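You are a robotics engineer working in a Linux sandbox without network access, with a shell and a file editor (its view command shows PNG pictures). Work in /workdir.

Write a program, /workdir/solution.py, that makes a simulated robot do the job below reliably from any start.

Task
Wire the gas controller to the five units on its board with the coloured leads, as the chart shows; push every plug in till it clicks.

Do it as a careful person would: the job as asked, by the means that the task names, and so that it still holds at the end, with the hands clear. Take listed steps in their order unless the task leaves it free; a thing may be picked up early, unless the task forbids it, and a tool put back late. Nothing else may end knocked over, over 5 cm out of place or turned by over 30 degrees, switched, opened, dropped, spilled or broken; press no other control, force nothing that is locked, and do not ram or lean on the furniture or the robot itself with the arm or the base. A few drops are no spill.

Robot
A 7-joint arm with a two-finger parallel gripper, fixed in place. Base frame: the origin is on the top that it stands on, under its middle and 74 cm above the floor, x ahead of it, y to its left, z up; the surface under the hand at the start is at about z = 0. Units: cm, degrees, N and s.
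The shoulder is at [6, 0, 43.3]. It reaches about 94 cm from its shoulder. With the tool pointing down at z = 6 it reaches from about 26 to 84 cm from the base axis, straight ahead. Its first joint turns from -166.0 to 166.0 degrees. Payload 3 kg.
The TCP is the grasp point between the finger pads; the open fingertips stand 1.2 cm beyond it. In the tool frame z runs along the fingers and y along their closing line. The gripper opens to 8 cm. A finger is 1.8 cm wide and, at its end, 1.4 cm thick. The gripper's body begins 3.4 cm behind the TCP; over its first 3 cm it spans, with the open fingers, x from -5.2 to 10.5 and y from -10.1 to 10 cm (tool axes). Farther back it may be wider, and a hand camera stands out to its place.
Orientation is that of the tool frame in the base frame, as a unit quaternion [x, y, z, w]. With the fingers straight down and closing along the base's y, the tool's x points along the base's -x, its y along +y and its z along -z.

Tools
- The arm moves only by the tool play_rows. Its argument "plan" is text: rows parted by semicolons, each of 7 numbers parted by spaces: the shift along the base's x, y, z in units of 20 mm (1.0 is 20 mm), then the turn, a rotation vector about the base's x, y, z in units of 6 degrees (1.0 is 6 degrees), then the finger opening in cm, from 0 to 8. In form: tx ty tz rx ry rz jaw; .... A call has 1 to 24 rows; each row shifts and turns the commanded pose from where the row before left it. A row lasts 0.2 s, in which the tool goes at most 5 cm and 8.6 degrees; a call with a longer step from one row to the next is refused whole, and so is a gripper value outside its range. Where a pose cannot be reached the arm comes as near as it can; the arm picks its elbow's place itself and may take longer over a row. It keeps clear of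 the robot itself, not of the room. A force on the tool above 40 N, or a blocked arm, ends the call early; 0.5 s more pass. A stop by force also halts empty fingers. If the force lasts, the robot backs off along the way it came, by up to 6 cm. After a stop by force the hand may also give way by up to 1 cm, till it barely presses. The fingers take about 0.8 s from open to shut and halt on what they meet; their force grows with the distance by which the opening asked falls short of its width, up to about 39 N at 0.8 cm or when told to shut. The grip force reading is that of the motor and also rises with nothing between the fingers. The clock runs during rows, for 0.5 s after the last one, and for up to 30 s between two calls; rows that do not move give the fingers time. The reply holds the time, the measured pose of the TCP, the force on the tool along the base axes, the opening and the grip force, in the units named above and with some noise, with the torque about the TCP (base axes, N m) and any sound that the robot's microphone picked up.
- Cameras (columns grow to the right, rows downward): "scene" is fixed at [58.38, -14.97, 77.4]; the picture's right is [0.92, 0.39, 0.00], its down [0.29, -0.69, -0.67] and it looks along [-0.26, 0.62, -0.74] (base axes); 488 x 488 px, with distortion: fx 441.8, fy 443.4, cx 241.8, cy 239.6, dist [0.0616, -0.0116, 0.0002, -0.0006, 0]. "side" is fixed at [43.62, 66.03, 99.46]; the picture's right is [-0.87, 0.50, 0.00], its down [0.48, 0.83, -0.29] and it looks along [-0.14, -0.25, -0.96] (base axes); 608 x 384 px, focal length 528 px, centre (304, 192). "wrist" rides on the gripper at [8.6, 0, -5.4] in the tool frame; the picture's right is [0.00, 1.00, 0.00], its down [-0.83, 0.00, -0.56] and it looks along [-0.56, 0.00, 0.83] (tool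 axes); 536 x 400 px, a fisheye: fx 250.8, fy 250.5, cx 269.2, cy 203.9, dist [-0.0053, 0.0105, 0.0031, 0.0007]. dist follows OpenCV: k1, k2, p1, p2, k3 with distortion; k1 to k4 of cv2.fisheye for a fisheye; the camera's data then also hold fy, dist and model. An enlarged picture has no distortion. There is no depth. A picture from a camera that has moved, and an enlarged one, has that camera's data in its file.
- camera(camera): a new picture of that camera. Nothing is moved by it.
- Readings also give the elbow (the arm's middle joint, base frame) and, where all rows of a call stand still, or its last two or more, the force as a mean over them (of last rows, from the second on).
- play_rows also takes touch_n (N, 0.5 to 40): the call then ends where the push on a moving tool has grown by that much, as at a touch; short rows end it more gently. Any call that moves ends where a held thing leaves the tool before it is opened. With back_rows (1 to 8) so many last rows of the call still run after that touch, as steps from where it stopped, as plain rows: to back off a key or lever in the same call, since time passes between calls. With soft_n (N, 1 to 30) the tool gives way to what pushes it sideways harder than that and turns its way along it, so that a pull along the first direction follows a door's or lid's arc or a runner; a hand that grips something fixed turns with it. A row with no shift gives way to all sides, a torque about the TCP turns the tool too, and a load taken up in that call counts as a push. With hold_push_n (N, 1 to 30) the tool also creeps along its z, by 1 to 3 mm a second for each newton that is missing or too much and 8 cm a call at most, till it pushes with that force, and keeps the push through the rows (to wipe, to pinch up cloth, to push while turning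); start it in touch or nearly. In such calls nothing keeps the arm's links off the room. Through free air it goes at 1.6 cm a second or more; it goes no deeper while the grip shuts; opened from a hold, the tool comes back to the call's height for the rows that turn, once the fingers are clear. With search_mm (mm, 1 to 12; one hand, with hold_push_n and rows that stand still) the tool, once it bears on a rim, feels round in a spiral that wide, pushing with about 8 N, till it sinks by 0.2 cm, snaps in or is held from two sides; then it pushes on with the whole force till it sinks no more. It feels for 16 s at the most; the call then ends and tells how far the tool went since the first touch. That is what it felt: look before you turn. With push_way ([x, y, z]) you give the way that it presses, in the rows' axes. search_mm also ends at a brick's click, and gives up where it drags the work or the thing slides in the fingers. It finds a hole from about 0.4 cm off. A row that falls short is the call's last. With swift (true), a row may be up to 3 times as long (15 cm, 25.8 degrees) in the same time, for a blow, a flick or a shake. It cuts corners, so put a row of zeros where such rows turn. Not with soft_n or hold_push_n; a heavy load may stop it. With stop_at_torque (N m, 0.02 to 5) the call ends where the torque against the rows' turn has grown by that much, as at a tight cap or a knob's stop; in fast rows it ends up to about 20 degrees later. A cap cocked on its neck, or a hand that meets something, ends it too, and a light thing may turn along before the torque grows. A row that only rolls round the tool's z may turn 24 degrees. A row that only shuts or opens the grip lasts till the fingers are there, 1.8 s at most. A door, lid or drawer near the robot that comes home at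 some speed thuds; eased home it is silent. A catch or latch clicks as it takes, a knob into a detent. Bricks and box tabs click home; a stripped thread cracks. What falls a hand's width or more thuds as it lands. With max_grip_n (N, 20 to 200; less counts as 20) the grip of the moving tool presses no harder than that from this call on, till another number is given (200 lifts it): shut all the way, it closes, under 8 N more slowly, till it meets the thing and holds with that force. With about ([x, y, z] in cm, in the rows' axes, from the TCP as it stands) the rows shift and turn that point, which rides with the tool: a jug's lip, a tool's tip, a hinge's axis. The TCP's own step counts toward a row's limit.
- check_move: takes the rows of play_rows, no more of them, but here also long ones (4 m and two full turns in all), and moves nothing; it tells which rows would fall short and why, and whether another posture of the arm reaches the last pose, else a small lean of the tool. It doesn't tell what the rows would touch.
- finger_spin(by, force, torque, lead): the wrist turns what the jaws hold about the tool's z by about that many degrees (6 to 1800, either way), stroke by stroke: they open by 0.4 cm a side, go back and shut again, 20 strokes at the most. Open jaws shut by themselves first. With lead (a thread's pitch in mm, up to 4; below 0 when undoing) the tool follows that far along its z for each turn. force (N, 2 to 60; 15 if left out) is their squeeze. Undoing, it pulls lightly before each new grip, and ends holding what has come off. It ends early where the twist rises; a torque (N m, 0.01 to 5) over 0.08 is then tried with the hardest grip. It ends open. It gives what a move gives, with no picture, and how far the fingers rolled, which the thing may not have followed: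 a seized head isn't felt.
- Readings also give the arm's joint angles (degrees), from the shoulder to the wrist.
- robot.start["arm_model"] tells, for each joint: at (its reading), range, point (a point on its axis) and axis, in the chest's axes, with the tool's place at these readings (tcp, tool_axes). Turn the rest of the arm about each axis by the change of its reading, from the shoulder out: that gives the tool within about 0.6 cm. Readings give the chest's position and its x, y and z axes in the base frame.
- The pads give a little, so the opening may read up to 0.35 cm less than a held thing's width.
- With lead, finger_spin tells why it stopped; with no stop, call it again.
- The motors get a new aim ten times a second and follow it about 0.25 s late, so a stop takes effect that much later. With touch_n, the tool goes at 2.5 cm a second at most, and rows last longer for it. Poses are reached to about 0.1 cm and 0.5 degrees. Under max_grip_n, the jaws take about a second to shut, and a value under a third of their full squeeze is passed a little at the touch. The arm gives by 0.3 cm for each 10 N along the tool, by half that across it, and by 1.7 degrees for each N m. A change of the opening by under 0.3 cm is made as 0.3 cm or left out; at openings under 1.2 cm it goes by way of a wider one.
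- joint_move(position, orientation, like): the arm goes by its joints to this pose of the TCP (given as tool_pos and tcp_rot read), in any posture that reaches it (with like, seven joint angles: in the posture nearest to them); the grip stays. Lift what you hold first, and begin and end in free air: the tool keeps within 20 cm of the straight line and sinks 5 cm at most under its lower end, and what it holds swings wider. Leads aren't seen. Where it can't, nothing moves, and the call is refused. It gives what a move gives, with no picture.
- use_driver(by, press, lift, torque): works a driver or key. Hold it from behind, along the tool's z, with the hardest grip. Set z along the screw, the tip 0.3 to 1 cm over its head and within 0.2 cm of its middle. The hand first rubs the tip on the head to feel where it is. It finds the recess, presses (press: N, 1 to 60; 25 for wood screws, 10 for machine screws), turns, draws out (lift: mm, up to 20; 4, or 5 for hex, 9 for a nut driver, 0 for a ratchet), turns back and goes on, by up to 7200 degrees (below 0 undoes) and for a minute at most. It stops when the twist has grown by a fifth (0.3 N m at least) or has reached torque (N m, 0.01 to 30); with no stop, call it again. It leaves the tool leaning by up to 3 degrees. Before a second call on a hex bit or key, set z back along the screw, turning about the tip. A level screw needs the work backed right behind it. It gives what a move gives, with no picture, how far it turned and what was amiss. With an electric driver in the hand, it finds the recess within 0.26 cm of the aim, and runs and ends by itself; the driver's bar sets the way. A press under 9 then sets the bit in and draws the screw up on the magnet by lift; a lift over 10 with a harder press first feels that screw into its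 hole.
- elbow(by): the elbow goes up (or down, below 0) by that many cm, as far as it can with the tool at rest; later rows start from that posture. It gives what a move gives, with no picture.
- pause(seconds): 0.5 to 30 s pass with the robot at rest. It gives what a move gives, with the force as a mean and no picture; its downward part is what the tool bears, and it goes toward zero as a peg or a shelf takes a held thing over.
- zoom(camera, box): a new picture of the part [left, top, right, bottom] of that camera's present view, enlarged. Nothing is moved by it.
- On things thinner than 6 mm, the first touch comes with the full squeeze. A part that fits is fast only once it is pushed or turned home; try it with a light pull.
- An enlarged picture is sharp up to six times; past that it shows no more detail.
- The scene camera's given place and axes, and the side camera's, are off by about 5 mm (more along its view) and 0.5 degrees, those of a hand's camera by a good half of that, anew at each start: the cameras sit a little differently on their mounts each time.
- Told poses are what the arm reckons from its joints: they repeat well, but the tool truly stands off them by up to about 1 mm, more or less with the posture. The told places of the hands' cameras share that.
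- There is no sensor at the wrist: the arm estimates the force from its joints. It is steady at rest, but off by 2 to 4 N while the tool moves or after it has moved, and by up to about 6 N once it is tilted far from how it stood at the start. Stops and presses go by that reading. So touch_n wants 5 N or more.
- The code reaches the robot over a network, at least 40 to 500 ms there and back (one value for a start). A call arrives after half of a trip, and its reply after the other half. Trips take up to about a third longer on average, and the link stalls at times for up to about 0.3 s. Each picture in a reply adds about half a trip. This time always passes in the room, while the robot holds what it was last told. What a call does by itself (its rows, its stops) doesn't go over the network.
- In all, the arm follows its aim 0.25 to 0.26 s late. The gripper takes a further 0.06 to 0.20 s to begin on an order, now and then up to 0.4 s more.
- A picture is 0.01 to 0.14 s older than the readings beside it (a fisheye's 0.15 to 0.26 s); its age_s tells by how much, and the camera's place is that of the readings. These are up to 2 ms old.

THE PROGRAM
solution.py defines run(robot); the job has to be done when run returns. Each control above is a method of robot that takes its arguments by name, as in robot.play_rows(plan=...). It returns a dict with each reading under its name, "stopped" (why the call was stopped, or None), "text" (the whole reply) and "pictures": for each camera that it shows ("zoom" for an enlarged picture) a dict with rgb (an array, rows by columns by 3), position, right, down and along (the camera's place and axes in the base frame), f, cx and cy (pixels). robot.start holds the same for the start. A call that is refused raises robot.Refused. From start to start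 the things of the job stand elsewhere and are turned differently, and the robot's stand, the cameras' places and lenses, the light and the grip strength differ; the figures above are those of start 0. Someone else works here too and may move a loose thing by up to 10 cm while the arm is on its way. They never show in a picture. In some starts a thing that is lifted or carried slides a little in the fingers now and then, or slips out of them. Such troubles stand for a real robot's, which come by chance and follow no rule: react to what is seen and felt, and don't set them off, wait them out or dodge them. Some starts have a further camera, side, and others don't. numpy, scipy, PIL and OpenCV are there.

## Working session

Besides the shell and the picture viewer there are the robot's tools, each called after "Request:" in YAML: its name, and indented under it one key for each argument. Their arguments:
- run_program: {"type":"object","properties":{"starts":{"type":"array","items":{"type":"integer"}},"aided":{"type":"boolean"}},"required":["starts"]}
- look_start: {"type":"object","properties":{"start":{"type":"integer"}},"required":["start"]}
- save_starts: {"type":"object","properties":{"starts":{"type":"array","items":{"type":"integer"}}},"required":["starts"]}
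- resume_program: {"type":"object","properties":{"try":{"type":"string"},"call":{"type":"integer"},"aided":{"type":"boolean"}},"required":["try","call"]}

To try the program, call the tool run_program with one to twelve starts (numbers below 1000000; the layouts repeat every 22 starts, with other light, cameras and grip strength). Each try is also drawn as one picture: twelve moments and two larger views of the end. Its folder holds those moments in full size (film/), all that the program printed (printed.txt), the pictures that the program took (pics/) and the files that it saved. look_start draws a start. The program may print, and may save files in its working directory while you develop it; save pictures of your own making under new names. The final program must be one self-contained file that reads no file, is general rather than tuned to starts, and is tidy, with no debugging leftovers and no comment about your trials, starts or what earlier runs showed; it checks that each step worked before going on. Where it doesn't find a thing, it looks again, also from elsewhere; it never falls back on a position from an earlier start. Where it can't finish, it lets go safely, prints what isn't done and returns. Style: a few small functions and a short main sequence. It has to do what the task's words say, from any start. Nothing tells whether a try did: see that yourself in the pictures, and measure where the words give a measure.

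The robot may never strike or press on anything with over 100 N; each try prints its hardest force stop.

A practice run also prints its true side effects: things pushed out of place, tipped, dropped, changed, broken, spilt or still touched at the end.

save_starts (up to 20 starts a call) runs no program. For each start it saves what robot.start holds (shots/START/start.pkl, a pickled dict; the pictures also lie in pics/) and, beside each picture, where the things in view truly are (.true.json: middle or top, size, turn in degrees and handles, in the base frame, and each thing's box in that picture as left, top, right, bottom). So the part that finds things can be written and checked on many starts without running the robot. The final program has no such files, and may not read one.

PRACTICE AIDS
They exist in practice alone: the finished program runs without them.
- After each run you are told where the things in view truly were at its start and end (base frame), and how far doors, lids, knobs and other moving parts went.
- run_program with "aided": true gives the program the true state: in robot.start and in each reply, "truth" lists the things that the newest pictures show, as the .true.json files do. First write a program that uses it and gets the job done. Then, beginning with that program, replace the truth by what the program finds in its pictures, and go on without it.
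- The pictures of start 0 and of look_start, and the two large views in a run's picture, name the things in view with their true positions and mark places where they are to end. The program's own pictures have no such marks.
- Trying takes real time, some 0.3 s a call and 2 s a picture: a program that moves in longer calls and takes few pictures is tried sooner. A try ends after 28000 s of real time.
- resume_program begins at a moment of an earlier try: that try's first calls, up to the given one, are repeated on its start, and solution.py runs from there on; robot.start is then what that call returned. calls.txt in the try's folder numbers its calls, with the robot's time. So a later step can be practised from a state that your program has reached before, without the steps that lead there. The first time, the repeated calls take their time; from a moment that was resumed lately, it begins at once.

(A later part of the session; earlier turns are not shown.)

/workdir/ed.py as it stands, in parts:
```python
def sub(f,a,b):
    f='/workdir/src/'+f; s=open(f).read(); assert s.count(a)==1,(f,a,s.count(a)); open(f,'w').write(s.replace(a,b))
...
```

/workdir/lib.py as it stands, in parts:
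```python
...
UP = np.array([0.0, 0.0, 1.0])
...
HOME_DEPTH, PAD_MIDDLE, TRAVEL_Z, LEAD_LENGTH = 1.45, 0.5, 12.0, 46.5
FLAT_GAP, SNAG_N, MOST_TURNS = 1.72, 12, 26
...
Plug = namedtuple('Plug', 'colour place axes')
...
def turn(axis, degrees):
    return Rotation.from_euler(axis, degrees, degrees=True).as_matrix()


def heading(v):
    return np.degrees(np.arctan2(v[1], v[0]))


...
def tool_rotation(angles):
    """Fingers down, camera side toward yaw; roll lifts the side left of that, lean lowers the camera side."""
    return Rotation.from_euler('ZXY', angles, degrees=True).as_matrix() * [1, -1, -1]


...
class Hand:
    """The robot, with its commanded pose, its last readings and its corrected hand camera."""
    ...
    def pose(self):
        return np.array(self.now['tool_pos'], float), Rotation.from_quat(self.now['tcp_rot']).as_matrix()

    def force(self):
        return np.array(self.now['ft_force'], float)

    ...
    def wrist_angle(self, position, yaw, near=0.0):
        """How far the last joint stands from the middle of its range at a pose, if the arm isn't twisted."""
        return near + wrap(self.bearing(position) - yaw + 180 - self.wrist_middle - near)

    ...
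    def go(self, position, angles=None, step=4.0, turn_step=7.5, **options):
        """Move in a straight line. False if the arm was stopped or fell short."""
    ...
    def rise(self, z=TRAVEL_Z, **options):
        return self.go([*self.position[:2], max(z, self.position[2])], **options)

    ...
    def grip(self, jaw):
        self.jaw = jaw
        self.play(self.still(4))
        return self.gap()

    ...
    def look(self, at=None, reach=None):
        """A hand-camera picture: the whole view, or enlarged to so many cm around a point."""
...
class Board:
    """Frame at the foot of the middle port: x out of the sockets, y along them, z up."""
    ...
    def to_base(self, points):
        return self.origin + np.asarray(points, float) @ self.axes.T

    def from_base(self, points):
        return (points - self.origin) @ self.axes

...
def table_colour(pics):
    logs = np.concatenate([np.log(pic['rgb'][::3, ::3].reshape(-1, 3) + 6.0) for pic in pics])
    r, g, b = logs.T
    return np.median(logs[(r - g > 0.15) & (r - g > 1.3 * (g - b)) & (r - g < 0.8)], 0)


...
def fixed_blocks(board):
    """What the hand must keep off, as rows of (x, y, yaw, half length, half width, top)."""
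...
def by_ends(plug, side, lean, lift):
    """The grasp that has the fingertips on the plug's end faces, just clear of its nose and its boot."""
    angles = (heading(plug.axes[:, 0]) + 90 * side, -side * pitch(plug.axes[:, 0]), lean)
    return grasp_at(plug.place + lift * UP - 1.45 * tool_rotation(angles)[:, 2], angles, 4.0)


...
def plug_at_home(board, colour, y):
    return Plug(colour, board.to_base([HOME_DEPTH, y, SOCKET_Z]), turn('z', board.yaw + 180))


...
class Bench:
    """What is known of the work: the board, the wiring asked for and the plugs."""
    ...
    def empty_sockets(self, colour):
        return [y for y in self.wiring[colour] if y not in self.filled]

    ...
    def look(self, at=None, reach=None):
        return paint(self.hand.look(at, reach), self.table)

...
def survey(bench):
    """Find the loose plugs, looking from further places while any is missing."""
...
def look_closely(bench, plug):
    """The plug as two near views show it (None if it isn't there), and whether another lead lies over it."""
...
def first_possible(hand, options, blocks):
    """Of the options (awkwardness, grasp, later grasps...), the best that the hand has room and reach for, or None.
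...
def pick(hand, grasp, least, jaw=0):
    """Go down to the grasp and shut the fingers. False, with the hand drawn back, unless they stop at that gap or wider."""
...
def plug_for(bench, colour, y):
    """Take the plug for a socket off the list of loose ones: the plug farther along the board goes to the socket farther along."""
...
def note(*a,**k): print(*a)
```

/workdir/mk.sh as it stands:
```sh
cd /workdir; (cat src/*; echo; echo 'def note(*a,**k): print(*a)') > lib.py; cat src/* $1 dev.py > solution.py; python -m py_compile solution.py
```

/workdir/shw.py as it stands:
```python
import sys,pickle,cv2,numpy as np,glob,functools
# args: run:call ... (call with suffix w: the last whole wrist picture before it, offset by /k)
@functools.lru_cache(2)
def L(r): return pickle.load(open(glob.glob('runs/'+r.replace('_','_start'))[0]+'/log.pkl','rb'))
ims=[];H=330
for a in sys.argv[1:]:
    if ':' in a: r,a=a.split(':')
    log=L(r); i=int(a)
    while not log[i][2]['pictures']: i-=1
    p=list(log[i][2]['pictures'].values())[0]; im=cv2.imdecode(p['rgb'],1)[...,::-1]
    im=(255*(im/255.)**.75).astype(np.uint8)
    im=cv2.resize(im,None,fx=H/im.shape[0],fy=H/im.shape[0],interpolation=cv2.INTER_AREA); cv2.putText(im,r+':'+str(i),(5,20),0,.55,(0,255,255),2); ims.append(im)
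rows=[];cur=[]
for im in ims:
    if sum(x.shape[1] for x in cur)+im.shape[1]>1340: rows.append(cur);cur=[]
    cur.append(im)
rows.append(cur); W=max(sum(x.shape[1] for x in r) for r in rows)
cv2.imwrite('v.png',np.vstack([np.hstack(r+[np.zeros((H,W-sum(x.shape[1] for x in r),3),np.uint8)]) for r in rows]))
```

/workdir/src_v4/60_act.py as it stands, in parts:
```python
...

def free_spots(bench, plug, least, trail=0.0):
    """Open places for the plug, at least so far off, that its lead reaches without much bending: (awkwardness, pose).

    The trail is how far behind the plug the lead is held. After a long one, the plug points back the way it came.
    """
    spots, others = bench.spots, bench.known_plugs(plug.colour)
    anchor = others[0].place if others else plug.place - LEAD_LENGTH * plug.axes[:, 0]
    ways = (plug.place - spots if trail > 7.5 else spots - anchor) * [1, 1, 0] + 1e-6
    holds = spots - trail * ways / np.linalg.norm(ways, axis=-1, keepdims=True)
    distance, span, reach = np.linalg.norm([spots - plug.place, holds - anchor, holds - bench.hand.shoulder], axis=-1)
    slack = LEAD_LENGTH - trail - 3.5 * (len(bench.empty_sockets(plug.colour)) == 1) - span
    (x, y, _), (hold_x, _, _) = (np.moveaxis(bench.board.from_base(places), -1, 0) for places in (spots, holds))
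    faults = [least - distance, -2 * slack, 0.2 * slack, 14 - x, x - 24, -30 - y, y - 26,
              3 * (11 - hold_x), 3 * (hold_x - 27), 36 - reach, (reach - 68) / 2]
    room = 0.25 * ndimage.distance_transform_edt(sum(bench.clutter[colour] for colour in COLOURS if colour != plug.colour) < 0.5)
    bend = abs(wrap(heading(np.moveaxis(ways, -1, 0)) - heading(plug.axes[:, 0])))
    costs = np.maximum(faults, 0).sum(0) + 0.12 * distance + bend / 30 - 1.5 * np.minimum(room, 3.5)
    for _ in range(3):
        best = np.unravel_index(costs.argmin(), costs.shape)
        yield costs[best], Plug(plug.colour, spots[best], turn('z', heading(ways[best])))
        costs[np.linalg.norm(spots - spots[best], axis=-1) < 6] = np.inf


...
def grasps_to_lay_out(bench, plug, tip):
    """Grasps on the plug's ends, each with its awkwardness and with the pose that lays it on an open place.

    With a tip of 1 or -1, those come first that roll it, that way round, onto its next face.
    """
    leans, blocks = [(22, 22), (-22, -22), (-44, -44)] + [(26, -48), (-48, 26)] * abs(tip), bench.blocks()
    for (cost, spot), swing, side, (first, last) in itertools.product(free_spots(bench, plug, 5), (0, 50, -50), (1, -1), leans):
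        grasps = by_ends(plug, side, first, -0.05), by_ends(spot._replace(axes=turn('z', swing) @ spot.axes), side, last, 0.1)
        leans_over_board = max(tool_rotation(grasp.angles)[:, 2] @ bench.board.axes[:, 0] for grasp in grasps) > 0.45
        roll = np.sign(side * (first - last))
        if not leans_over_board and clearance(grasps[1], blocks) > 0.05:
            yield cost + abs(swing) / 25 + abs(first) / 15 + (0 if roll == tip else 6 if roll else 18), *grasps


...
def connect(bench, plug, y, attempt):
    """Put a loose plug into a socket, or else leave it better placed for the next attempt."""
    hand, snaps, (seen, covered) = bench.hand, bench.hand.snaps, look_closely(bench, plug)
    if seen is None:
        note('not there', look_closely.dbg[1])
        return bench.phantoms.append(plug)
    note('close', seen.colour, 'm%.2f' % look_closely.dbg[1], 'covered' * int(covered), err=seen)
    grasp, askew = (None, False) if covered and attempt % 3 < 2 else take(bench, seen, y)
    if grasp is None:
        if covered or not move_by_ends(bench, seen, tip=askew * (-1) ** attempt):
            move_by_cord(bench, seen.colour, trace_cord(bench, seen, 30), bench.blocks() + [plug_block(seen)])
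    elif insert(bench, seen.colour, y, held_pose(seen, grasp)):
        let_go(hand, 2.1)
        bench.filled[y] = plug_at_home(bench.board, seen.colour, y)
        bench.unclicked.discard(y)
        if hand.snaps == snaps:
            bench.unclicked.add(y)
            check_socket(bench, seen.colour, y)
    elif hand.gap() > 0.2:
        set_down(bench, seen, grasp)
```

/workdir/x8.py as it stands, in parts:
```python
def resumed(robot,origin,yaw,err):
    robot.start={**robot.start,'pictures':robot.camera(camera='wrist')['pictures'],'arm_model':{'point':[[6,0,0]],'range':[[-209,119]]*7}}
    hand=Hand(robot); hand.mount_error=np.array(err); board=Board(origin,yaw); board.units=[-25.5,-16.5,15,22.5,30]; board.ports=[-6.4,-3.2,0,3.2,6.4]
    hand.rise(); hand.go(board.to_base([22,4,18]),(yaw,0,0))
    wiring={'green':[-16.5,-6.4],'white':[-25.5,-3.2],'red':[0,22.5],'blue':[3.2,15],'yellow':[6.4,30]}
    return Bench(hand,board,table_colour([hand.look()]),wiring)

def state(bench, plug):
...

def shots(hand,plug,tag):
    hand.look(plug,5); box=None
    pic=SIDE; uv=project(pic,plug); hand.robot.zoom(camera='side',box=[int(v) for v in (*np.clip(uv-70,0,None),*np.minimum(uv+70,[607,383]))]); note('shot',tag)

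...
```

View /workdir/v.png

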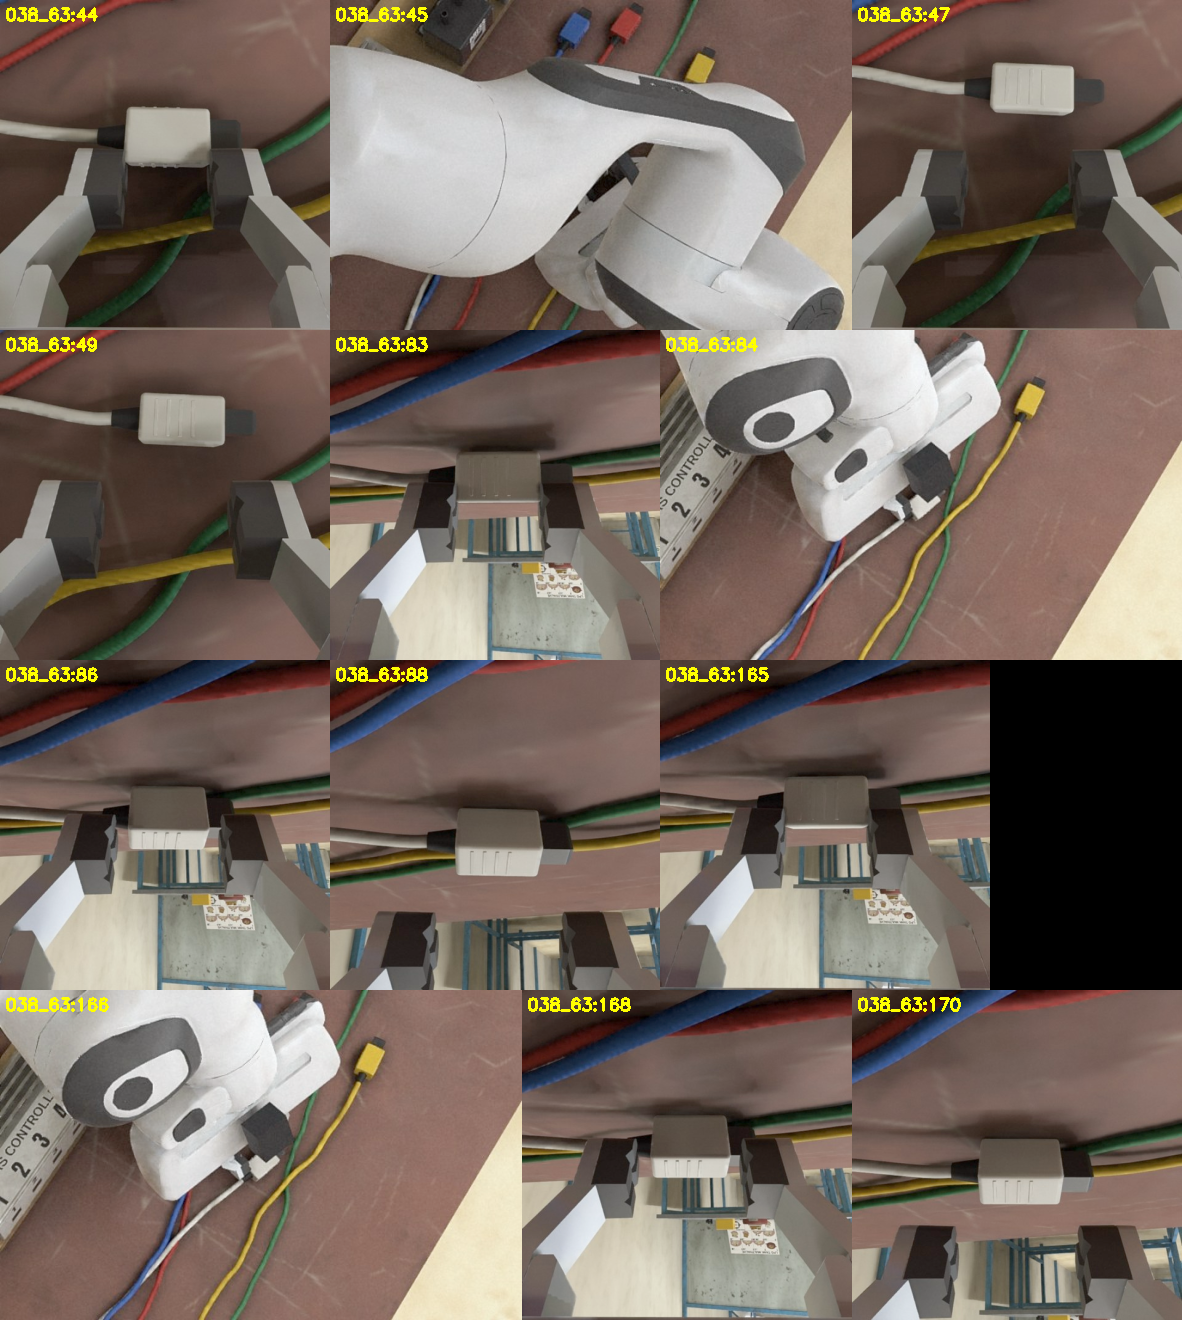

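```bash
cd /workdir && python - <<'EOF'
s=open('x8.py').read()
i=s.index('def shots')
s=s[:i]+'''
def roll(bench,plug,tip,spot,wait=0,over=0,swing=0,back=0):
    hand=bench.hand
    opts=[]
    for side,(a,b) in itertools.product((1,-1),((26,-48),(-48,26))):
        if np.sign(side*(a-b))==tip:
            g=by_ends(plug,side,a,-0.05),by_ends(spot,side,b,0.1),by_ends(spot._replace(axes=turn('z',swing)@spot.axes),side,b,0.1)
            lean=max(tool_rotation(x.angles)[:,2]@bench.board.axes[:,0] for x in g)
            opts.append((10*lean,*g))
    f=first_possible(hand,opts,fixed_blocks(bench.board))
    if not f or not pick(hand,f[0],2.3): note('no grasp'); return
    note('ROLL',tip,'wait',wait,'over',over,'swing',swing,back,f[0].angles,f[1].angles)
    hand.go(hand.position+2.5*UP,step=1)
    note('ok',hand.go(f[1].position+2.5*UP,f[1].angles,step=1))
    if over:
        hand.rise(18)
        more=f[1].angles+[0,0,over*np.sign(f[1].angles[2]-f[0].angles[2])]
        note('over',hand.go(hand.position,more),hand.angles); hand.go(hand.position,f[1].angles)
    g=f[1]
    if swing:
        g=f[2]; note('ok',hand.go(g.position+2.5*UP,g.angles,step=1))
        if back: g=f[1]; note('ok',hand.go(g.position+2.5*UP,g.angles,step=1))
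    hand.go(g.position+2*UP,step=1,touch_n=SNAG_N)
    hand.go(g.position-0.1*UP,step=0.3,touch_n=10)
    for _ in range(wait): hand.robot.pause(seconds=30)
    note('down',hand.force(),hand.pose()[0]-g.position)
    hand.look()
    hand.grip(3.4)
    hand.go(hand.position+2.5*UP,step=0.6); hand.look(); hand.rise(step=1)

def run(robot):
    global COL
    COL='white'
    bench=resumed(robot,[20.02,45,0],-0.04,[-0.03,-0.05,0.28,0.1,-0.07,0.22]); hand=bench.hand
    bench.filled={-25.5:plug_at_home(bench.board,'white',-25.5)}
    plug,_=look_closely(bench,Plug(COL,bench.board.to_base([15.3,11,0.8]),turn('z',72)))
    spot=Plug(COL,bench.board.to_base([17,8,0.8]),turn('z',72))
    for tip,k in VARIANTS:
        roll(bench,plug,tip,spot,**k)
        plug,gap=state(bench,spot)
        if 1.62<gap<1.9: break
'''
open('x8.py','w').write(s)
EOF
echo "VARIANTS=[(1,dict(wait=3)),(1,dict(swing=80)),(-1,dict(swing=-80)),(1,dict(swing=-80)),(-1,dict(swing=80)),(-1,dict(over=70))]" > xv.py; sh mk.sh "x8.py xv.py" && echo built
```

```text
built
```

Request:
resume_program:
  try: "037_start63"
  call: 146

```text
start 63: the program ran to its end; ended at 621 s after 126 calls; force stops 0; side effects: none; picture: runs/039_start63/film.png
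truly, at the start (base frame, cm): white lead middle [25.9, 31.2, 0.3]; white plug middle [19.6, 8.2, 0.8], turned 167.0 degrees; white plug middle [31.5, 54.3, 0.8], turned -14.0 degrees; green lead middle [38.4, 54.6, 0.3]; green plug middle [41.5, 31.0, 0.8], turned -173.0 degrees; green plug middle [34.5, 78.1, 0.8], turned 8.0 degrees; blue lead middle [24.0, 39.0, 0.4]; blue plug middle [25.8, 15.6, 0.8], turned -167.0 degrees; blue plug middle [27.5, 62.4, 0.8], turned -9.0 degrees; red lead middle [31.1, 45.8, 0.3]; red plug middle [31.9, 21.9, 0.8], turned -179.0 degrees; red plug middle [30.6, 69.6, 0.8], turned 0.0 degrees; yellow lead middle [38.8, 45.6, 0.4]; yellow plug middle [38.7, 21.7, 0.8], turned -179.0 degrees; yellow plug middle [38.9, 69.5, 0.8], turned 6.0 degrees; wiring chart middle [-5.2, 49.2, 13.3], turned 84.0 degrees
truly, at the end (base frame, cm): white lead middle [32.1, 36.9, 1.4]; white plug middle [21.2, 19.6, 3.4], turned 92.0 degrees; white plug middle [37.1, 52.5, 1.2], turned -117.0 degrees; green lead middle [38.8, 55.2, 0.3]; green plug middle [41.5, 31.5, 0.8], turned -174.0 degrees; green plug middle [34.4, 78.7, 0.8], turned 11.0 degrees; blue lead middle [32.4, 44.5, 0.6]; blue plug middle [25.9, 22.4, 0.8], turned 146.0 degrees; blue plug middle [27.4, 66.5, 0.8], turned 33.0 degrees; red lead middle [32.6, 46.4, 0.3]; red plug middle [28.9, 24.3, 0.8], turned 150.0 degrees; red plug middle [30.6, 69.7, 0.8], turned -1.0 degrees; yellow lead middle [39.1, 46.2, 0.4]; yellow plug middle [38.7, 22.3, 0.8], turned -178.0 degrees; yellow plug middle [38.9, 70.1, 0.8], turned 3.0 degrees; wiring chart middle [-5.2, 49.2, 13.3], turned 84.0 degrees
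```

```bash
cd /workdir; cat runs/039_start63/notes.txt runs/039_start63/printed.txt | cut -c1-200
```

```text
16 ROLL 1 wait 3 over 0 swing 0 0 [160.41   2.49  26.  ] [162.  -0. -48.]
18 ok True
23 down [-0.1 -0.5  5.4] [ 0.09 -0.    0.15]
44 STATE gap 1.52 [15.22  9.52  0.97] 66
56 ROLL 1 wait 0 over 0 swing 80 0 [-24.15  -2.33 -48.  ] [-18.   0.  26.]
58 ok True
59 ok True
61 down [-0.3 -1.   5.8] [-0.05  0.1   0.13]
81 STATE gap 1.52 [16.9  11.37  0.99] 94
94 ROLL -1 wait 0 over 0 swing -80 0 [183.84   2.56 -48.  ] [162.  -0.  26.]
96 ok True
98 ok True
100 down [-0.2 -0.8  6.7] [-0.16  0.16  0.09]
121 STATE gap 1.75 [16.77  7.74  1.17] -24
```

```bash
cd /workdir && python shw.py 039_63:24 27 62 65 101 104 && echo ok
```

```text
ok
```

View /workdir/v.png

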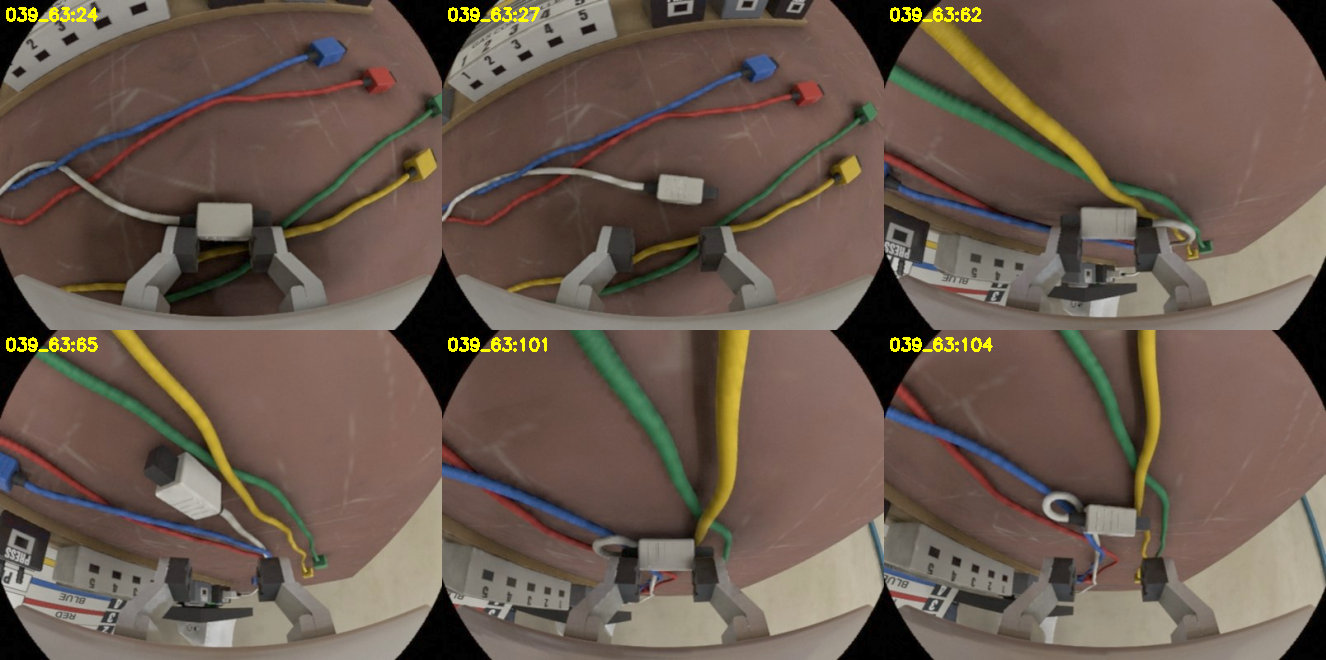

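View /workdir/runs/039_start63/film.png

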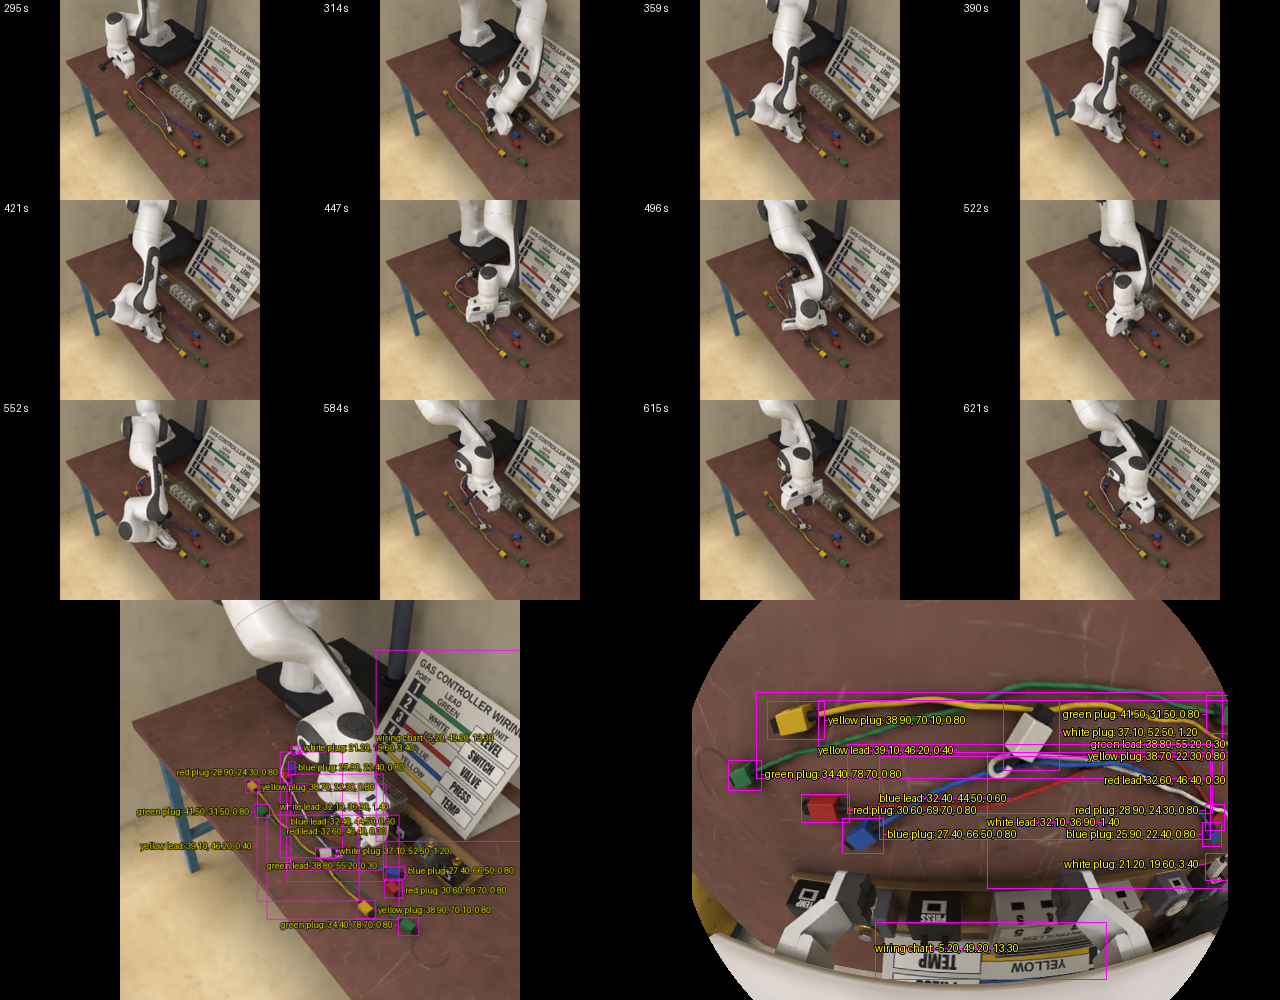

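```bash
cd /workdir && python - <<'EOF'
s=open('x8.py').read()
i=s.index('def roll')
s=s[:i]+'''
def roll(bench,plug,tip,spot,over=0,high=0):
    hand=bench.hand
    opts=[]
    for side,(a,b) in itertools.product((1,-1),((26,-48),(-48,26),(-15,-15))):
        if np.sign(side*(a-b))==tip:
            g=by_ends(plug,side,a,-0.05),by_ends(spot,side,b,0.1)
            lean=max(tool_rotation(x.angles)[:,2]@bench.board.axes[:,0] for x in g)
            if np.ptp([hand.wrist_angle(x.position,x.angles[0]) for x in g])<200: opts.append((3*lean,*g))
    f=first_possible(hand,opts,fixed_blocks(bench.board))
    if not f or not pick(hand,f[0],2.3): note('no grasp',tip); return plug
    note('ROLL',tip,'over',over,'high',high,bench.board.from_base(spot.place),round(heading(spot.axes[:,0])),f[0].angles,f[1].angles)
    g=f[1]
    hand.rise(step=1)
    if high: note('high',hand.go((0.6*g.position+0.4*ANCHOR)*[1,1,0]+high*UP,g.angles,step=2,touch_n=SNAG_N))
    note('ok',hand.go([*g.position[:2],TRAVEL_Z],g.angles,step=1.5,touch_n=SNAG_N))
    if over:
        hand.rise(18)
        more=g.angles+[0,0,over*np.sign(f[1].angles[2]-f[0].angles[2])]
        note('over',hand.go(hand.position,more),hand.angles); hand.go(hand.position,g.angles)
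    hand.go(g.position+2*UP,step=1,touch_n=SNAG_N)
    hand.go(g.position-0.1*UP,step=0.3,touch_n=10)
    hand.grip(3.4)
    hand.go(hand.position+2.5*UP,step=0.6); hand.rise(step=1)
    return spot

def run(robot):
    global COL,ANCHOR
    COL='white'
    bench=resumed(robot,[20.02,45,0],-0.04,[-0.03,-0.05,0.28,0.1,-0.07,0.22]); hand=bench.hand
    bench.filled={-25.5:plug_at_home(bench.board,'white',-25.5)}; ANCHOR=bench.board.to_base([8,-25,0])
    plug,_=look_closely(bench,Plug(COL,bench.board.to_base([15.3,11,0.8]),turn('z',72)))
    for (x,y,h),tries in VARIANTS:
        spot=Plug(COL,bench.board.to_base([x,y,0.8]),turn('z',h))
        for tip,k in tries:
            at=roll(bench,plug,tip,spot,**k)
            plug,gap=state(bench,at)
            hand.go(bench.board.to_base([20,-8,20]),(0,0,0)); hand.look(); note('view')
            if 1.62<gap<1.9: break
'''
open('x8.py','w').write(s)
EOF
cat > xv.py <<'EOF'
VARIANTS=[((16,10,72),[(1,dict(over=70)),(-1,dict(over=70))]),
 ((26,-2,50),[(0,dict(high=26)),(1,{}),(-1,{})]),
 ((15.5,10,72),[(0,{})]),
 ((15,-3,100),[(0,dict(high=26)),(1,{}),(-1,{})])]
EOF
sh mk.sh "x8.py xv.py" && echo built
```

```text
built
```

Request:
resume_program:
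  try: "037_start63"
  call: 146

```text
start 63: the program ran to its end; ended at 842 s after 249 calls; force stops 0; side effects: none; picture: runs/040_start63/film.png
truly, at the start (base frame, cm): white lead middle [25.9, 31.2, 0.3]; white plug middle [19.6, 8.2, 0.8], turned 167.0 degrees; white plug middle [31.5, 54.3, 0.8], turned -14.0 degrees; green lead middle [38.4, 54.6, 0.3]; green plug middle [41.5, 31.0, 0.8], turned -173.0 degrees; green plug middle [34.5, 78.1, 0.8], turned 8.0 degrees; blue lead middle [24.0, 39.0, 0.4]; blue plug middle [25.8, 15.6, 0.8], turned -167.0 degrees; blue plug middle [27.5, 62.4, 0.8], turned -9.0 degrees; red lead middle [31.1, 45.8, 0.3]; red plug middle [31.9, 21.9, 0.8], turned -179.0 degrees; red plug middle [30.6, 69.6, 0.8], turned 0.0 degrees; yellow lead middle [38.8, 45.6, 0.4]; yellow plug middle [38.7, 21.7, 0.8], turned -179.0 degrees; yellow plug middle [38.9, 69.5, 0.8], turned 6.0 degrees; wiring chart middle [-5.2, 49.2, 13.3], turned 84.0 degrees
truly, at the end (base frame, cm): white lead middle [34.2, 32.1, 2.0]; white plug middle [21.2, 19.5, 3.4], turned 90.0 degrees; white plug middle [33.6, 48.5, 1.1], turned 2.0 degrees; green lead middle [38.2, 54.2, 0.3]; green plug middle [41.0, 30.5, 0.8], turned -171.0 degrees; green plug middle [34.6, 77.9, 0.8], turned 10.0 degrees; blue lead middle [34.1, 41.8, 0.6]; blue plug middle [26.6, 22.3, 1.1], turned 124.0 degrees; blue plug middle [27.8, 63.7, 0.8], turned 23.0 degrees; red lead middle [31.6, 46.2, 0.3]; red plug middle [29.8, 23.0, 0.8], turned 162.0 degrees; red plug middle [30.6, 69.8, 0.8], turned -3.0 degrees; yellow lead middle [38.9, 45.6, 0.4]; yellow plug middle [38.7, 21.7, 0.8], turned -179.0 degrees; yellow plug middle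 [38.9, 69.5, 0.8], turned 5.0 degrees
```

```bash
cd /workdir; cat runs/040_start63/notes.txt runs/040_start63/printed.txt | cut -c1-200
```

```text
16 ROLL 1 over 70 high 0 [16.  10.   0.8] 72 [160.66   2.62  26.  ] [162.  -0. -48.]
18 ok True
20 over True [ 162.    0. -118.]
42 STATE gap 1.56 [14.37 13.37  0.98] 72
48 view
56 ROLL -1 over 70 high 0 [16.  10.   0.8] 72 [161.28   3.87 -48.  ] [162.  -0.  26.]
58 ok True
60    ! w 8 (row 8: the arm would meet the robot's body; short by 0.0 cm and 7.0 degrees) [1.3, -2.6, 1.1] [35.2 55.3 18. ]
60 over False [162.11  -0.17  72.76]
82 STATE gap 2.24 [16.94 11.46  1.28] 97
88 view
96 ROLL 0 over 0 high 26 [26.  -2.   0.8] 50 [187.88   2.11 -15.  ] [140.  -0. -15.]
98 high True
99 ok True
101    ! row 10: TOUCH [0.5, -0.7, 1.1] [46.6 42.9  3. ]
120 STATE gap 1.56 [27.46  0.92  1.5 ] 74
126 view
134 ROLL 1 over 0 high 0 [26.  -2.   0.8] 50 [164.96  21.14  26.  ] [140.  -0. -48.]
136 ok True
138    ! row 9: TOUCH [1.2, -2.4, 1.3] [47.2 42.   2.4]
158 STATE gap 1.75 [24.37  0.3   0.89] -9
165 view
172 ROLL 0 over 0 high 0 [15.5 10.   0.8] 72 [-99.6   -0.93 -15.  ] [-18.   0. -15.]
174 ok True
194 STATE gap 1.71 [15.3   9.39  0.86] 56
200 view
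208 ROLL 0 over 0 high 26 [15.  -3.   0.8] 100 [145.33   0.68 -15.  ] [190.  -0. -15.]
210 high True
211 ok True
243 STATE gap 1.71 [13.63  3.22  1.25] 91
249 view
```

```bash
cd /workdir && python shw.py 040_63:48 88 126 165 200 249 && echo ok
```

```text
ok
```

View /workdir/v.png

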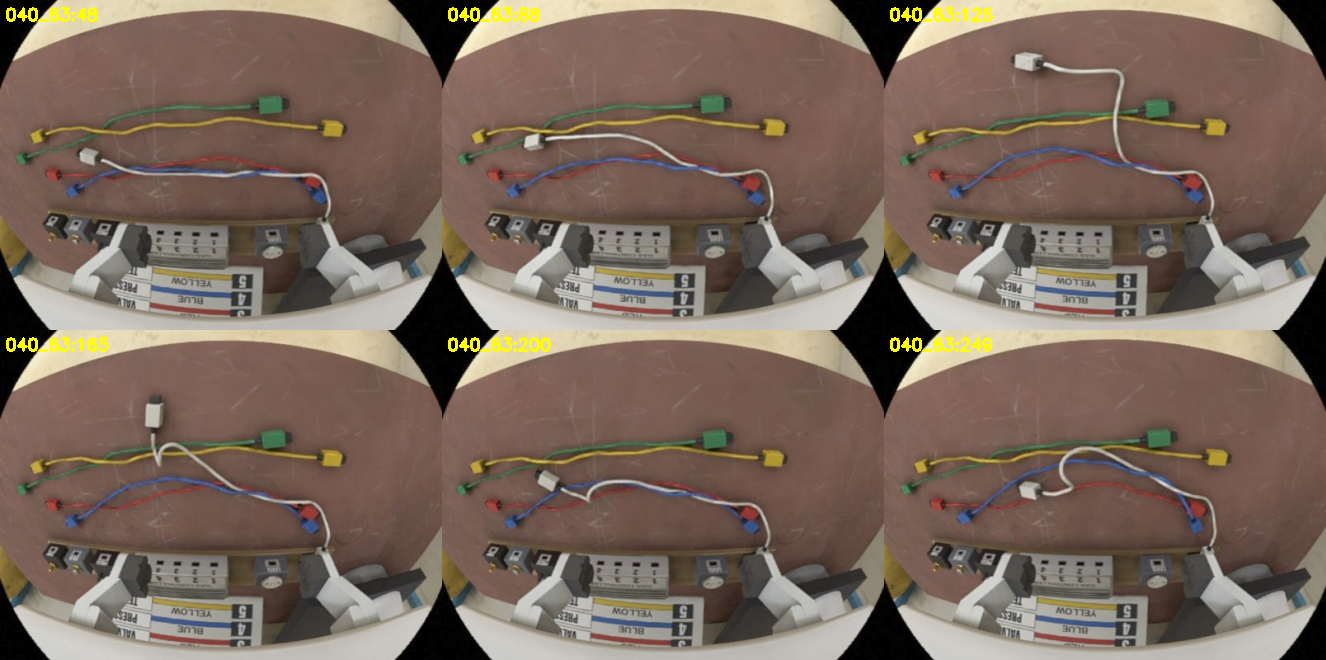

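```bash
cd /workdir && python - <<'EOF'
from ed import *
sub('60_act.py','''def free_spots(bench, plug, least, trail=0.0):
    """Open places for the plug, at least so far off, that its lead reaches without much bending: (awkwardness, pose).
''','''def free_spots(bench, plug, least, trail=0.0, spare=0.0):
    """Open places for the plug, at least so far off, that its lead reaches with a length to spare: (awkwardness, pose).
''')
sub('60_act.py',"slack = LEAD_LENGTH - trail - 3.5","slack = LEAD_LENGTH - spare - trail - 3.5")
sub('60_act.py','''    With a tip of 1 or -1, those come first that roll it, that way round, onto its next face.
    """
    leans, blocks = [(22, 22), (-22, -22), (-44, -44)] + [(26, -48), (-48, 26)] * abs(tip), bench.blocks()
    for (cost, spot), swing, side, (first, last) in itertools.product(free_spots(bench, plug, 5), (0, 50, -50), (1, -1), leans):
        grasps = by_ends(plug, side, first, -0.05), by_ends(spot._replace(axes=turn('z', swing) @ spot.axes), side, last, 0.1)
''','''    With a tip of 1 or -1, those come first that roll it, that way round, onto its next face.
    The cord is then left slack, since a straight one twists the plug back.
    """
    leans, blocks = [(22, 22), (-22, -22), (-44, -44)] + [(26, -48), (-48, 26)] * abs(tip), bench.blocks()
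    spots = free_spots(bench, plug, 5, spare=12 * abs(tip))
    for (cost, spot), swing, side, (first, last) in itertools.product(spots, (0, 50, -50), (1, -1), leans):
        grasps = by_ends(plug, side, first, -0.05), by_ends(spot._replace(axes=turn('z', swing) @ spot.axes), side, last, -0.1)
''')
sub('60_act.py',"tip=askew * (-1) ** attempt)","tip=askew * (-1) ** (attempt // 2))")
EOF
cat > x9.py <<'EOF'

CASES={44:([20.05,44.97,0],-0.02,[-0.1,0.35,0.3,0.21,0.17,-0.22],[15,3.2,22.5,0,-25.5],'white'),
       63:([20.02,45,0],-0.04,[-0.03,-0.05,0.28,0.1,-0.07,0.22],[-25.5],'white'),
       50:([19.94,45.02,0],0.03,[0.04,-0.02,0.54,-0.26,-0.19,0.1],[-25.5,-3.2,22.5,0],'blue')}
def run(robot):
    origin,yaw,err,filled,colour=CASES[CASE]
    robot.start={**robot.start,'pictures':robot.camera(camera='wrist')['pictures'],'arm_model':{'point':[[6,0,0]],'range':[[-209,119]]*7}}
    hand=Hand(robot); hand.mount_error=np.array(err); board=Board(origin,yaw); board.units=[-25.5,-16.5,15,22.5,30]; board.ports=[-6.4,-3.2,0,3.2,6.4]
    hand.rise(); hand.go(board.to_base([22,4,18]),(yaw,0,0))
    wiring={'green':[-16.5,-6.4],'white':[-25.5,-3.2],'red':[0,22.5],'blue':[3.2,15],'yellow':[6.4,30]}
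    bench=Bench(hand,board,table_colour([hand.look()]),wiring)
    bench.filled={y:plug_at_home(board,c,y) for c in wiring for y in wiring[c] if y in filled}
    for attempt in range(9):
        if not bench.empty_sockets(colour): break
        survey(bench)
        note('loose', *['%s(%.0f,%.0f)' % (p.colour[0], *bench.board.from_base(p.place)[:2]) for p in bench.loose])
        y=max(bench.empty_sockets(colour),key=abs); note('== %s to %.0f' % (colour, y), attempt)
        plug=plug_for(bench,colour,y)
        if plug: connect(bench,plug,y,attempt)
EOF
echo "CASE=44" > xv.py; sh mk.sh "x9.py xv.py" && echo built
```

```text
built
```

Request:
resume_program:
  try: "037_start44"
  call: 384

```text
start 44: the program ran to its end; ended at 957 s after 85 calls; force stops 1, the hardest at 50 N; side effects: none; picture: runs/041_start44/film.png
truly, at the start (base frame, cm): white lead middle [26.8, 30.2, 0.3]; white plug middle [20.9, 7.3, 0.8], turned 173.0 degrees; white plug middle [33.0, 53.0, 0.8], turned -15.0 degrees; green lead middle [41.1, 33.9, 0.3]; green plug middle [37.8, 10.3, 0.8], turned 172.0 degrees; green plug middle [44.5, 57.6, 0.8], turned -8.0 degrees; blue lead middle [24.3, 40.7, 0.4]; blue plug middle [26.7, 17.0, 0.8], turned -173.0 degrees; blue plug middle [23.6, 64.6, 0.8], turned 0.0 degrees; red lead middle [32.2, 44.8, 0.3]; red plug middle [31.9, 20.9, 0.8], turned 179.0 degrees; red plug middle [32.6, 68.7, 0.8], turned -1.0 degrees; yellow lead middle [37.3, 42.3, 0.3]; yellow plug middle [36.1, 18.4, 0.8], turned 177.0 degrees; yellow plug middle [38.4, 66.2, 0.8], turned -3.0 degrees; wiring chart middle [-5.7, 48.9, 13.3], turned 92.0 degrees
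truly, at the end (base frame, cm): white lead middle [30.3, 33.3, 1.6]; white plug middle [21.1, 19.5, 3.4], turned -90.0 degrees; white plug middle [21.1, 41.8, 3.4], turned 90.0 degrees; green lead middle [41.1, 33.9, 0.3]; green plug middle [37.8, 10.3, 0.8], turned 172.0 degrees; green plug middle [44.5, 57.6, 0.8], turned -8.0 degrees; blue lead middle [31.1, 48.7, 1.6]; blue plug middle [21.2, 48.1, 3.4], turned 88.0 degrees; blue plug middle [21.1, 59.9, 3.4], turned 89.0 degrees; red lead middle [29.4, 51.6, 1.4]; red plug middle [21.2, 45.1, 3.4], turned 92.0 degrees; red plug middle [21.1, 67.4, 3.4], turned 88.0 degrees; yellow lead middle [37.6, 42.3, 0.3]; yellow plug middle [36.1, 18.4, 0.8], turned 177.0 degrees; yellow plug middle [38.4, 66.2, 0.8], turned -2.0 degrees; wiring chart middle [-5.7, 48.9, 13.3], turned 92.0 degrees
```

```bash
cd /workdir; cat runs/041_start44/notes.txt runs/041_start44/printed.txt | cut -c1-200; echo "CASE=50" > xv.py; sh mk.sh "x9.py xv.py" && echo built
```

```text
11 loose g(24,12) y(18,21) g(18,-34) w(17,13) y(16,-26)
11 == white to -3 0
15 close white m0.82 
23 grasp [-87.21   0.     7.37] gap 1.52 [ 0.8 -0.2 -0.6] cover 0.00 
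31 byends 1 [(array([16.03, 12.22,  2.85]), array([183.57,  -0.45,  26.  ])), (array([15.27, -3.45,  2.  ]), array([151.12,  -0.  , -48.  ]))]
38   ends 2.64
53 loose g(24,12) y(18,21) y(16,-26) g(18,-34) w(15,-1)
53 == white to -3 1
57 close white m1.00 
65 grasp [-110.75    0.    -19.15] gap 1.72 [1.2 0.5 1.4] cover 0.00 
70 hold white m0.96 [ 0.06  0.07 -0.21]
79  push [-0.18  0.09  0.06] 1 [  68.   38.    2.  138.    9.    8. -120.]
81  rock [-0.19  0.08  0.08] [14.1  1.1 -3.3] 1
built
```

Request:
resume_program:
  try: "037_start50"
  call: 472

```text
start 50: the program ran to its end; ended at 1584 s after 392 calls; force stops 0; side effects: none; picture: runs/042_start50/film.png
truly, at the start (base frame, cm): white lead middle [24.6, 35.1, 0.5]; white plug middle [27.4, 13.0, 0.8], turned -152.0 degrees; white plug middle [23.4, 57.5, 0.9], turned 25.0 degrees; green lead middle [43.6, 48.9, 0.3]; green plug middle [46.0, 25.1, 0.8], turned -168.0 degrees; green plug middle [44.1, 72.7, 0.8], turned -3.0 degrees; blue lead middle [28.6, 52.9, 0.5]; blue plug middle [42.8, 36.6, 0.8], turned -117.0 degrees; blue plug middle [25.4, 75.5, 0.8], turned -3.0 degrees; red lead middle [25.3, 44.3, 0.3]; red plug middle [21.2, 20.7, 0.8], turned 175.0 degrees; red plug middle [29.6, 67.8, 0.8], turned -7.0 degrees; yellow lead middle [40.1, 41.1, 0.3]; yellow plug middle [41.4, 17.2, 0.8], turned -175.0 degrees; yellow plug middle [39.1, 65.0, 0.8], turned 3.0 degrees; wiring chart middle [-7.0, 51.2, 13.3], turned 89.0 degrees
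truly, at the end (base frame, cm): white lead middle [28.8, 35.7, 1.9]; white plug middle [21.1, 19.5, 3.4], turned 91.0 degrees; white plug middle [21.2, 41.8, 3.4], turned 91.0 degrees; green lead middle [45.0, 48.9, 0.3]; green plug middle [46.3, 25.1, 0.8], turned 177.0 degrees; green plug middle [44.1, 72.7, 0.8], turned -3.0 degrees; blue lead middle [29.8, 48.7, 3.4]; blue plug middle [34.5, 34.9, 1.5], turned -149.0 degrees; blue plug middle [21.1, 60.0, 3.4], turned 90.0 degrees; red lead middle [31.5, 53.0, 1.8]; red plug middle [21.2, 44.9, 3.4], turned 87.0 degrees; red plug middle [21.1, 67.5, 3.4], turned 89.0 degrees; yellow lead middle [35.2, 41.9, 0.3]; yellow plug middle [40.6, 19.3, 0.8], turned -153.0 degrees; yellow plug middle [39.3, 64.5, 0.8], turned -22.0 degrees; wiring chart middle [-7.0, 51.2, 13.3], turned 89.0 degrees
```

```bash
cd /workdir; cat runs/042_start50/notes.txt runs/042_start50/printed.txt | cut -c1-200
```

```text
11 loose g(26,-20) g(24,28) y(20,-25) b(20,-2) y(19,19) b(12,-5)
11 == blue to 15 0
15 close blue m0.88 
23 grasp [-80.22   0.     6.69] gap 1.52 [-1.   1.2 -1. ] cover 0.00 
31 byends 1 [(array([21.89, -2.02,  2.27]), array([190.36,   1.32, -48.  ])), (array([13.15, 17.08,  2.45]), array([174.44,  -0.  ,  26.  ]))]
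38   ends 2.67
53 loose g(26,-20) g(24,28) y(19,19) y(20,-25) b(15,18) b(15,-6)
53 == blue to 15 1
57 close blue m0.82 
65 grasp [-40.95  12.    12.31] gap 1.52 [1.  0.8 1.9] cover 0.00 
73 byends 1 [(array([15.  , 18.02,  2.71]), array([227.49,   5.71,  26.  ])), (array([15.2, 15.8,  2. ]), array([182.04,  -0.  , -48.  ]))]
79   ends 2.67
88    ! w 3 (row 3: the arm is stretched; short by 0.3 cm and 6.0 degrees) [-0.4, -1.0, -2.9] [35.4 61.2 12.4]
94 short 9
100 loose y(19,19) g(26,-19) g(24,28) y(20,-25) b(12,15) b(14,-5)
100 == blue to 15 2
104 close blue m0.84 
112 grasp [-49.93   0.    10.76] gap 1.52 [-1.2  1.7 -0.4] cover 0.00 
120 byends -1 [(array([11.33, 14.43,  2.67]), array([225.37,   1.69,  26.  ])), (array([20.88,  9.55,  2.  ]), array([162.01,  -0.  , -48.  ]))]
126   ends 2.67
141 loose g(26,-20) y(19,19) y(20,-25) g(24,28) b(18,11) b(13,-5)
141 == blue to 15 3
145 close blue m0.89 
153 grasp [-66.98   0.     9.68] gap 1.54 [-0.4 -1.   0.8] cover 0.00 
164 byends -1 [(array([18.75, 11.06,  2.7 ]), array([23.5 ,  2.34, 26.  ])), (array([19.74,  7.67,  2.  ]), array([-79.47,   0.  , -48.  ]))]
170   ends 2.67
184 loose g(26,-19) g(24,28) y(19,19) y(20,-25) b(20,6) b(11,-6)
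184 == blue to 15 4
188 close blue m0.68 
197 grasp [177.07   0.     3.64] gap 1.54 [-0.6  1.2 -0.2] cover 0.00 
206 byends 1 [(array([20.06,  5.13,  2.43]), array([-92.81,  -3.69,  26.  ])), (array([22.56, -4.55,  2.  ]), array([-92.19,   0.  , -48.  ]))]
211    ! row 10: TOUCH [-0.7, 1.1, 2.1] [40.1 50.2  2.8]
213   ends 2.67
227 loose g(26,-20) g(24,28) y(19,19) y(20,-25) b(19,-7) b(12,-6)
227 == blue to 15 5
231 close blue m0.66 
239 grasp [59.35  0.   -4.55] gap 1.52 [-0.6  2.2 -0.7] cover 0.00 
247 byends 1 [(array([12.66, -7.67,  3.11]), array([-26.72,  18.71,  26.  ])), (array([ 13.47, -20.9 ,   2.  ]), array([-68.64,  -0.  , -48.  ]))]
252    ! row 10: TOUCH [-0.2, 1.2, -1.5] [32.7 37.4  3.5]
254 missed 0.0 [0.04 0.04 0.46]
262 shift 15 29 [-44.65   0.     0.  ]
267    ! row 9: TOUCH [-2.3, -0.3, 3.4] [27.1 38.6  2. ]
267 missed 1.79 [-0.    0.05  0.64]
277 loose g(26,-20) g(24,28) y(19,19) y(20,-25) b(19,-7) b(12,-6)
277 == blue to 15 6
281 close blue m0.65 
289 grasp [-108.93    0.      7.01] gap 1.54 [-0.4 -0.3 -0.3] cover 0.00 
297 byends -1 [(array([12.61, -7.26,  3.09]), array([-197.62,  -22.28,  -22.  ])), (array([ 14.95, -22.97,   2.51]), array([-197.87,    0.  ,  -22.  ]))]
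303    ! row 9: TOUCH [0.2, -0.2, 2.1] [32.6 37.8  3.5]
305 missed 0.0 [ 0.01 -0.02  0.57]
311 shift None 0 None
318 loose g(26,-20) g(24,28) y(19,19) y(20,-25) b(19,-6) b(12,-5)
318 == blue to 15 7
322 close blue m0.72 
330 grasp [-103.81    0.     10.08] gap 1.52 [-1.2  1.1  0.1] cover 0.00 
338 byends -1 [(array([12.93, -7.13,  3.03]), array([-14.55,  22.49,  26.  ])), (array([ 14.12, -22.2 ,   2.  ]), array([-64.12,  -0.  , -48.  ]))]
344   ends 2.69
348    ! row 9: TOUCH [-4.2, 0.1, 1.7] [34.1 22.8  2.5]
358 loose g(26,-20) g(24,28) y(20,-25) y(19,19) b(25,-14) b(15,-22)
358 == blue to 15 8
362 close blue m0.94 
371 grasp [172.09   0.    12.55] gap 1.73 [ 0.6  0.3 -1.5] cover 0.00 
377 hold blue m1.00 [ 0.15 -0.05 -0.  ]
386  push [-0.13 -0.07  0.04] 1 [  78.   52.   -3.  102.   17.   29. -119.]
388  rock [-0.13 -0.1   0.05] [ 9.9  4.2 -1.4] 1
```

```bash
cd /workdir && python shw.py 042_50:9 51 98 139 182 225 275 356 && echo ok
```

```text
ok
```

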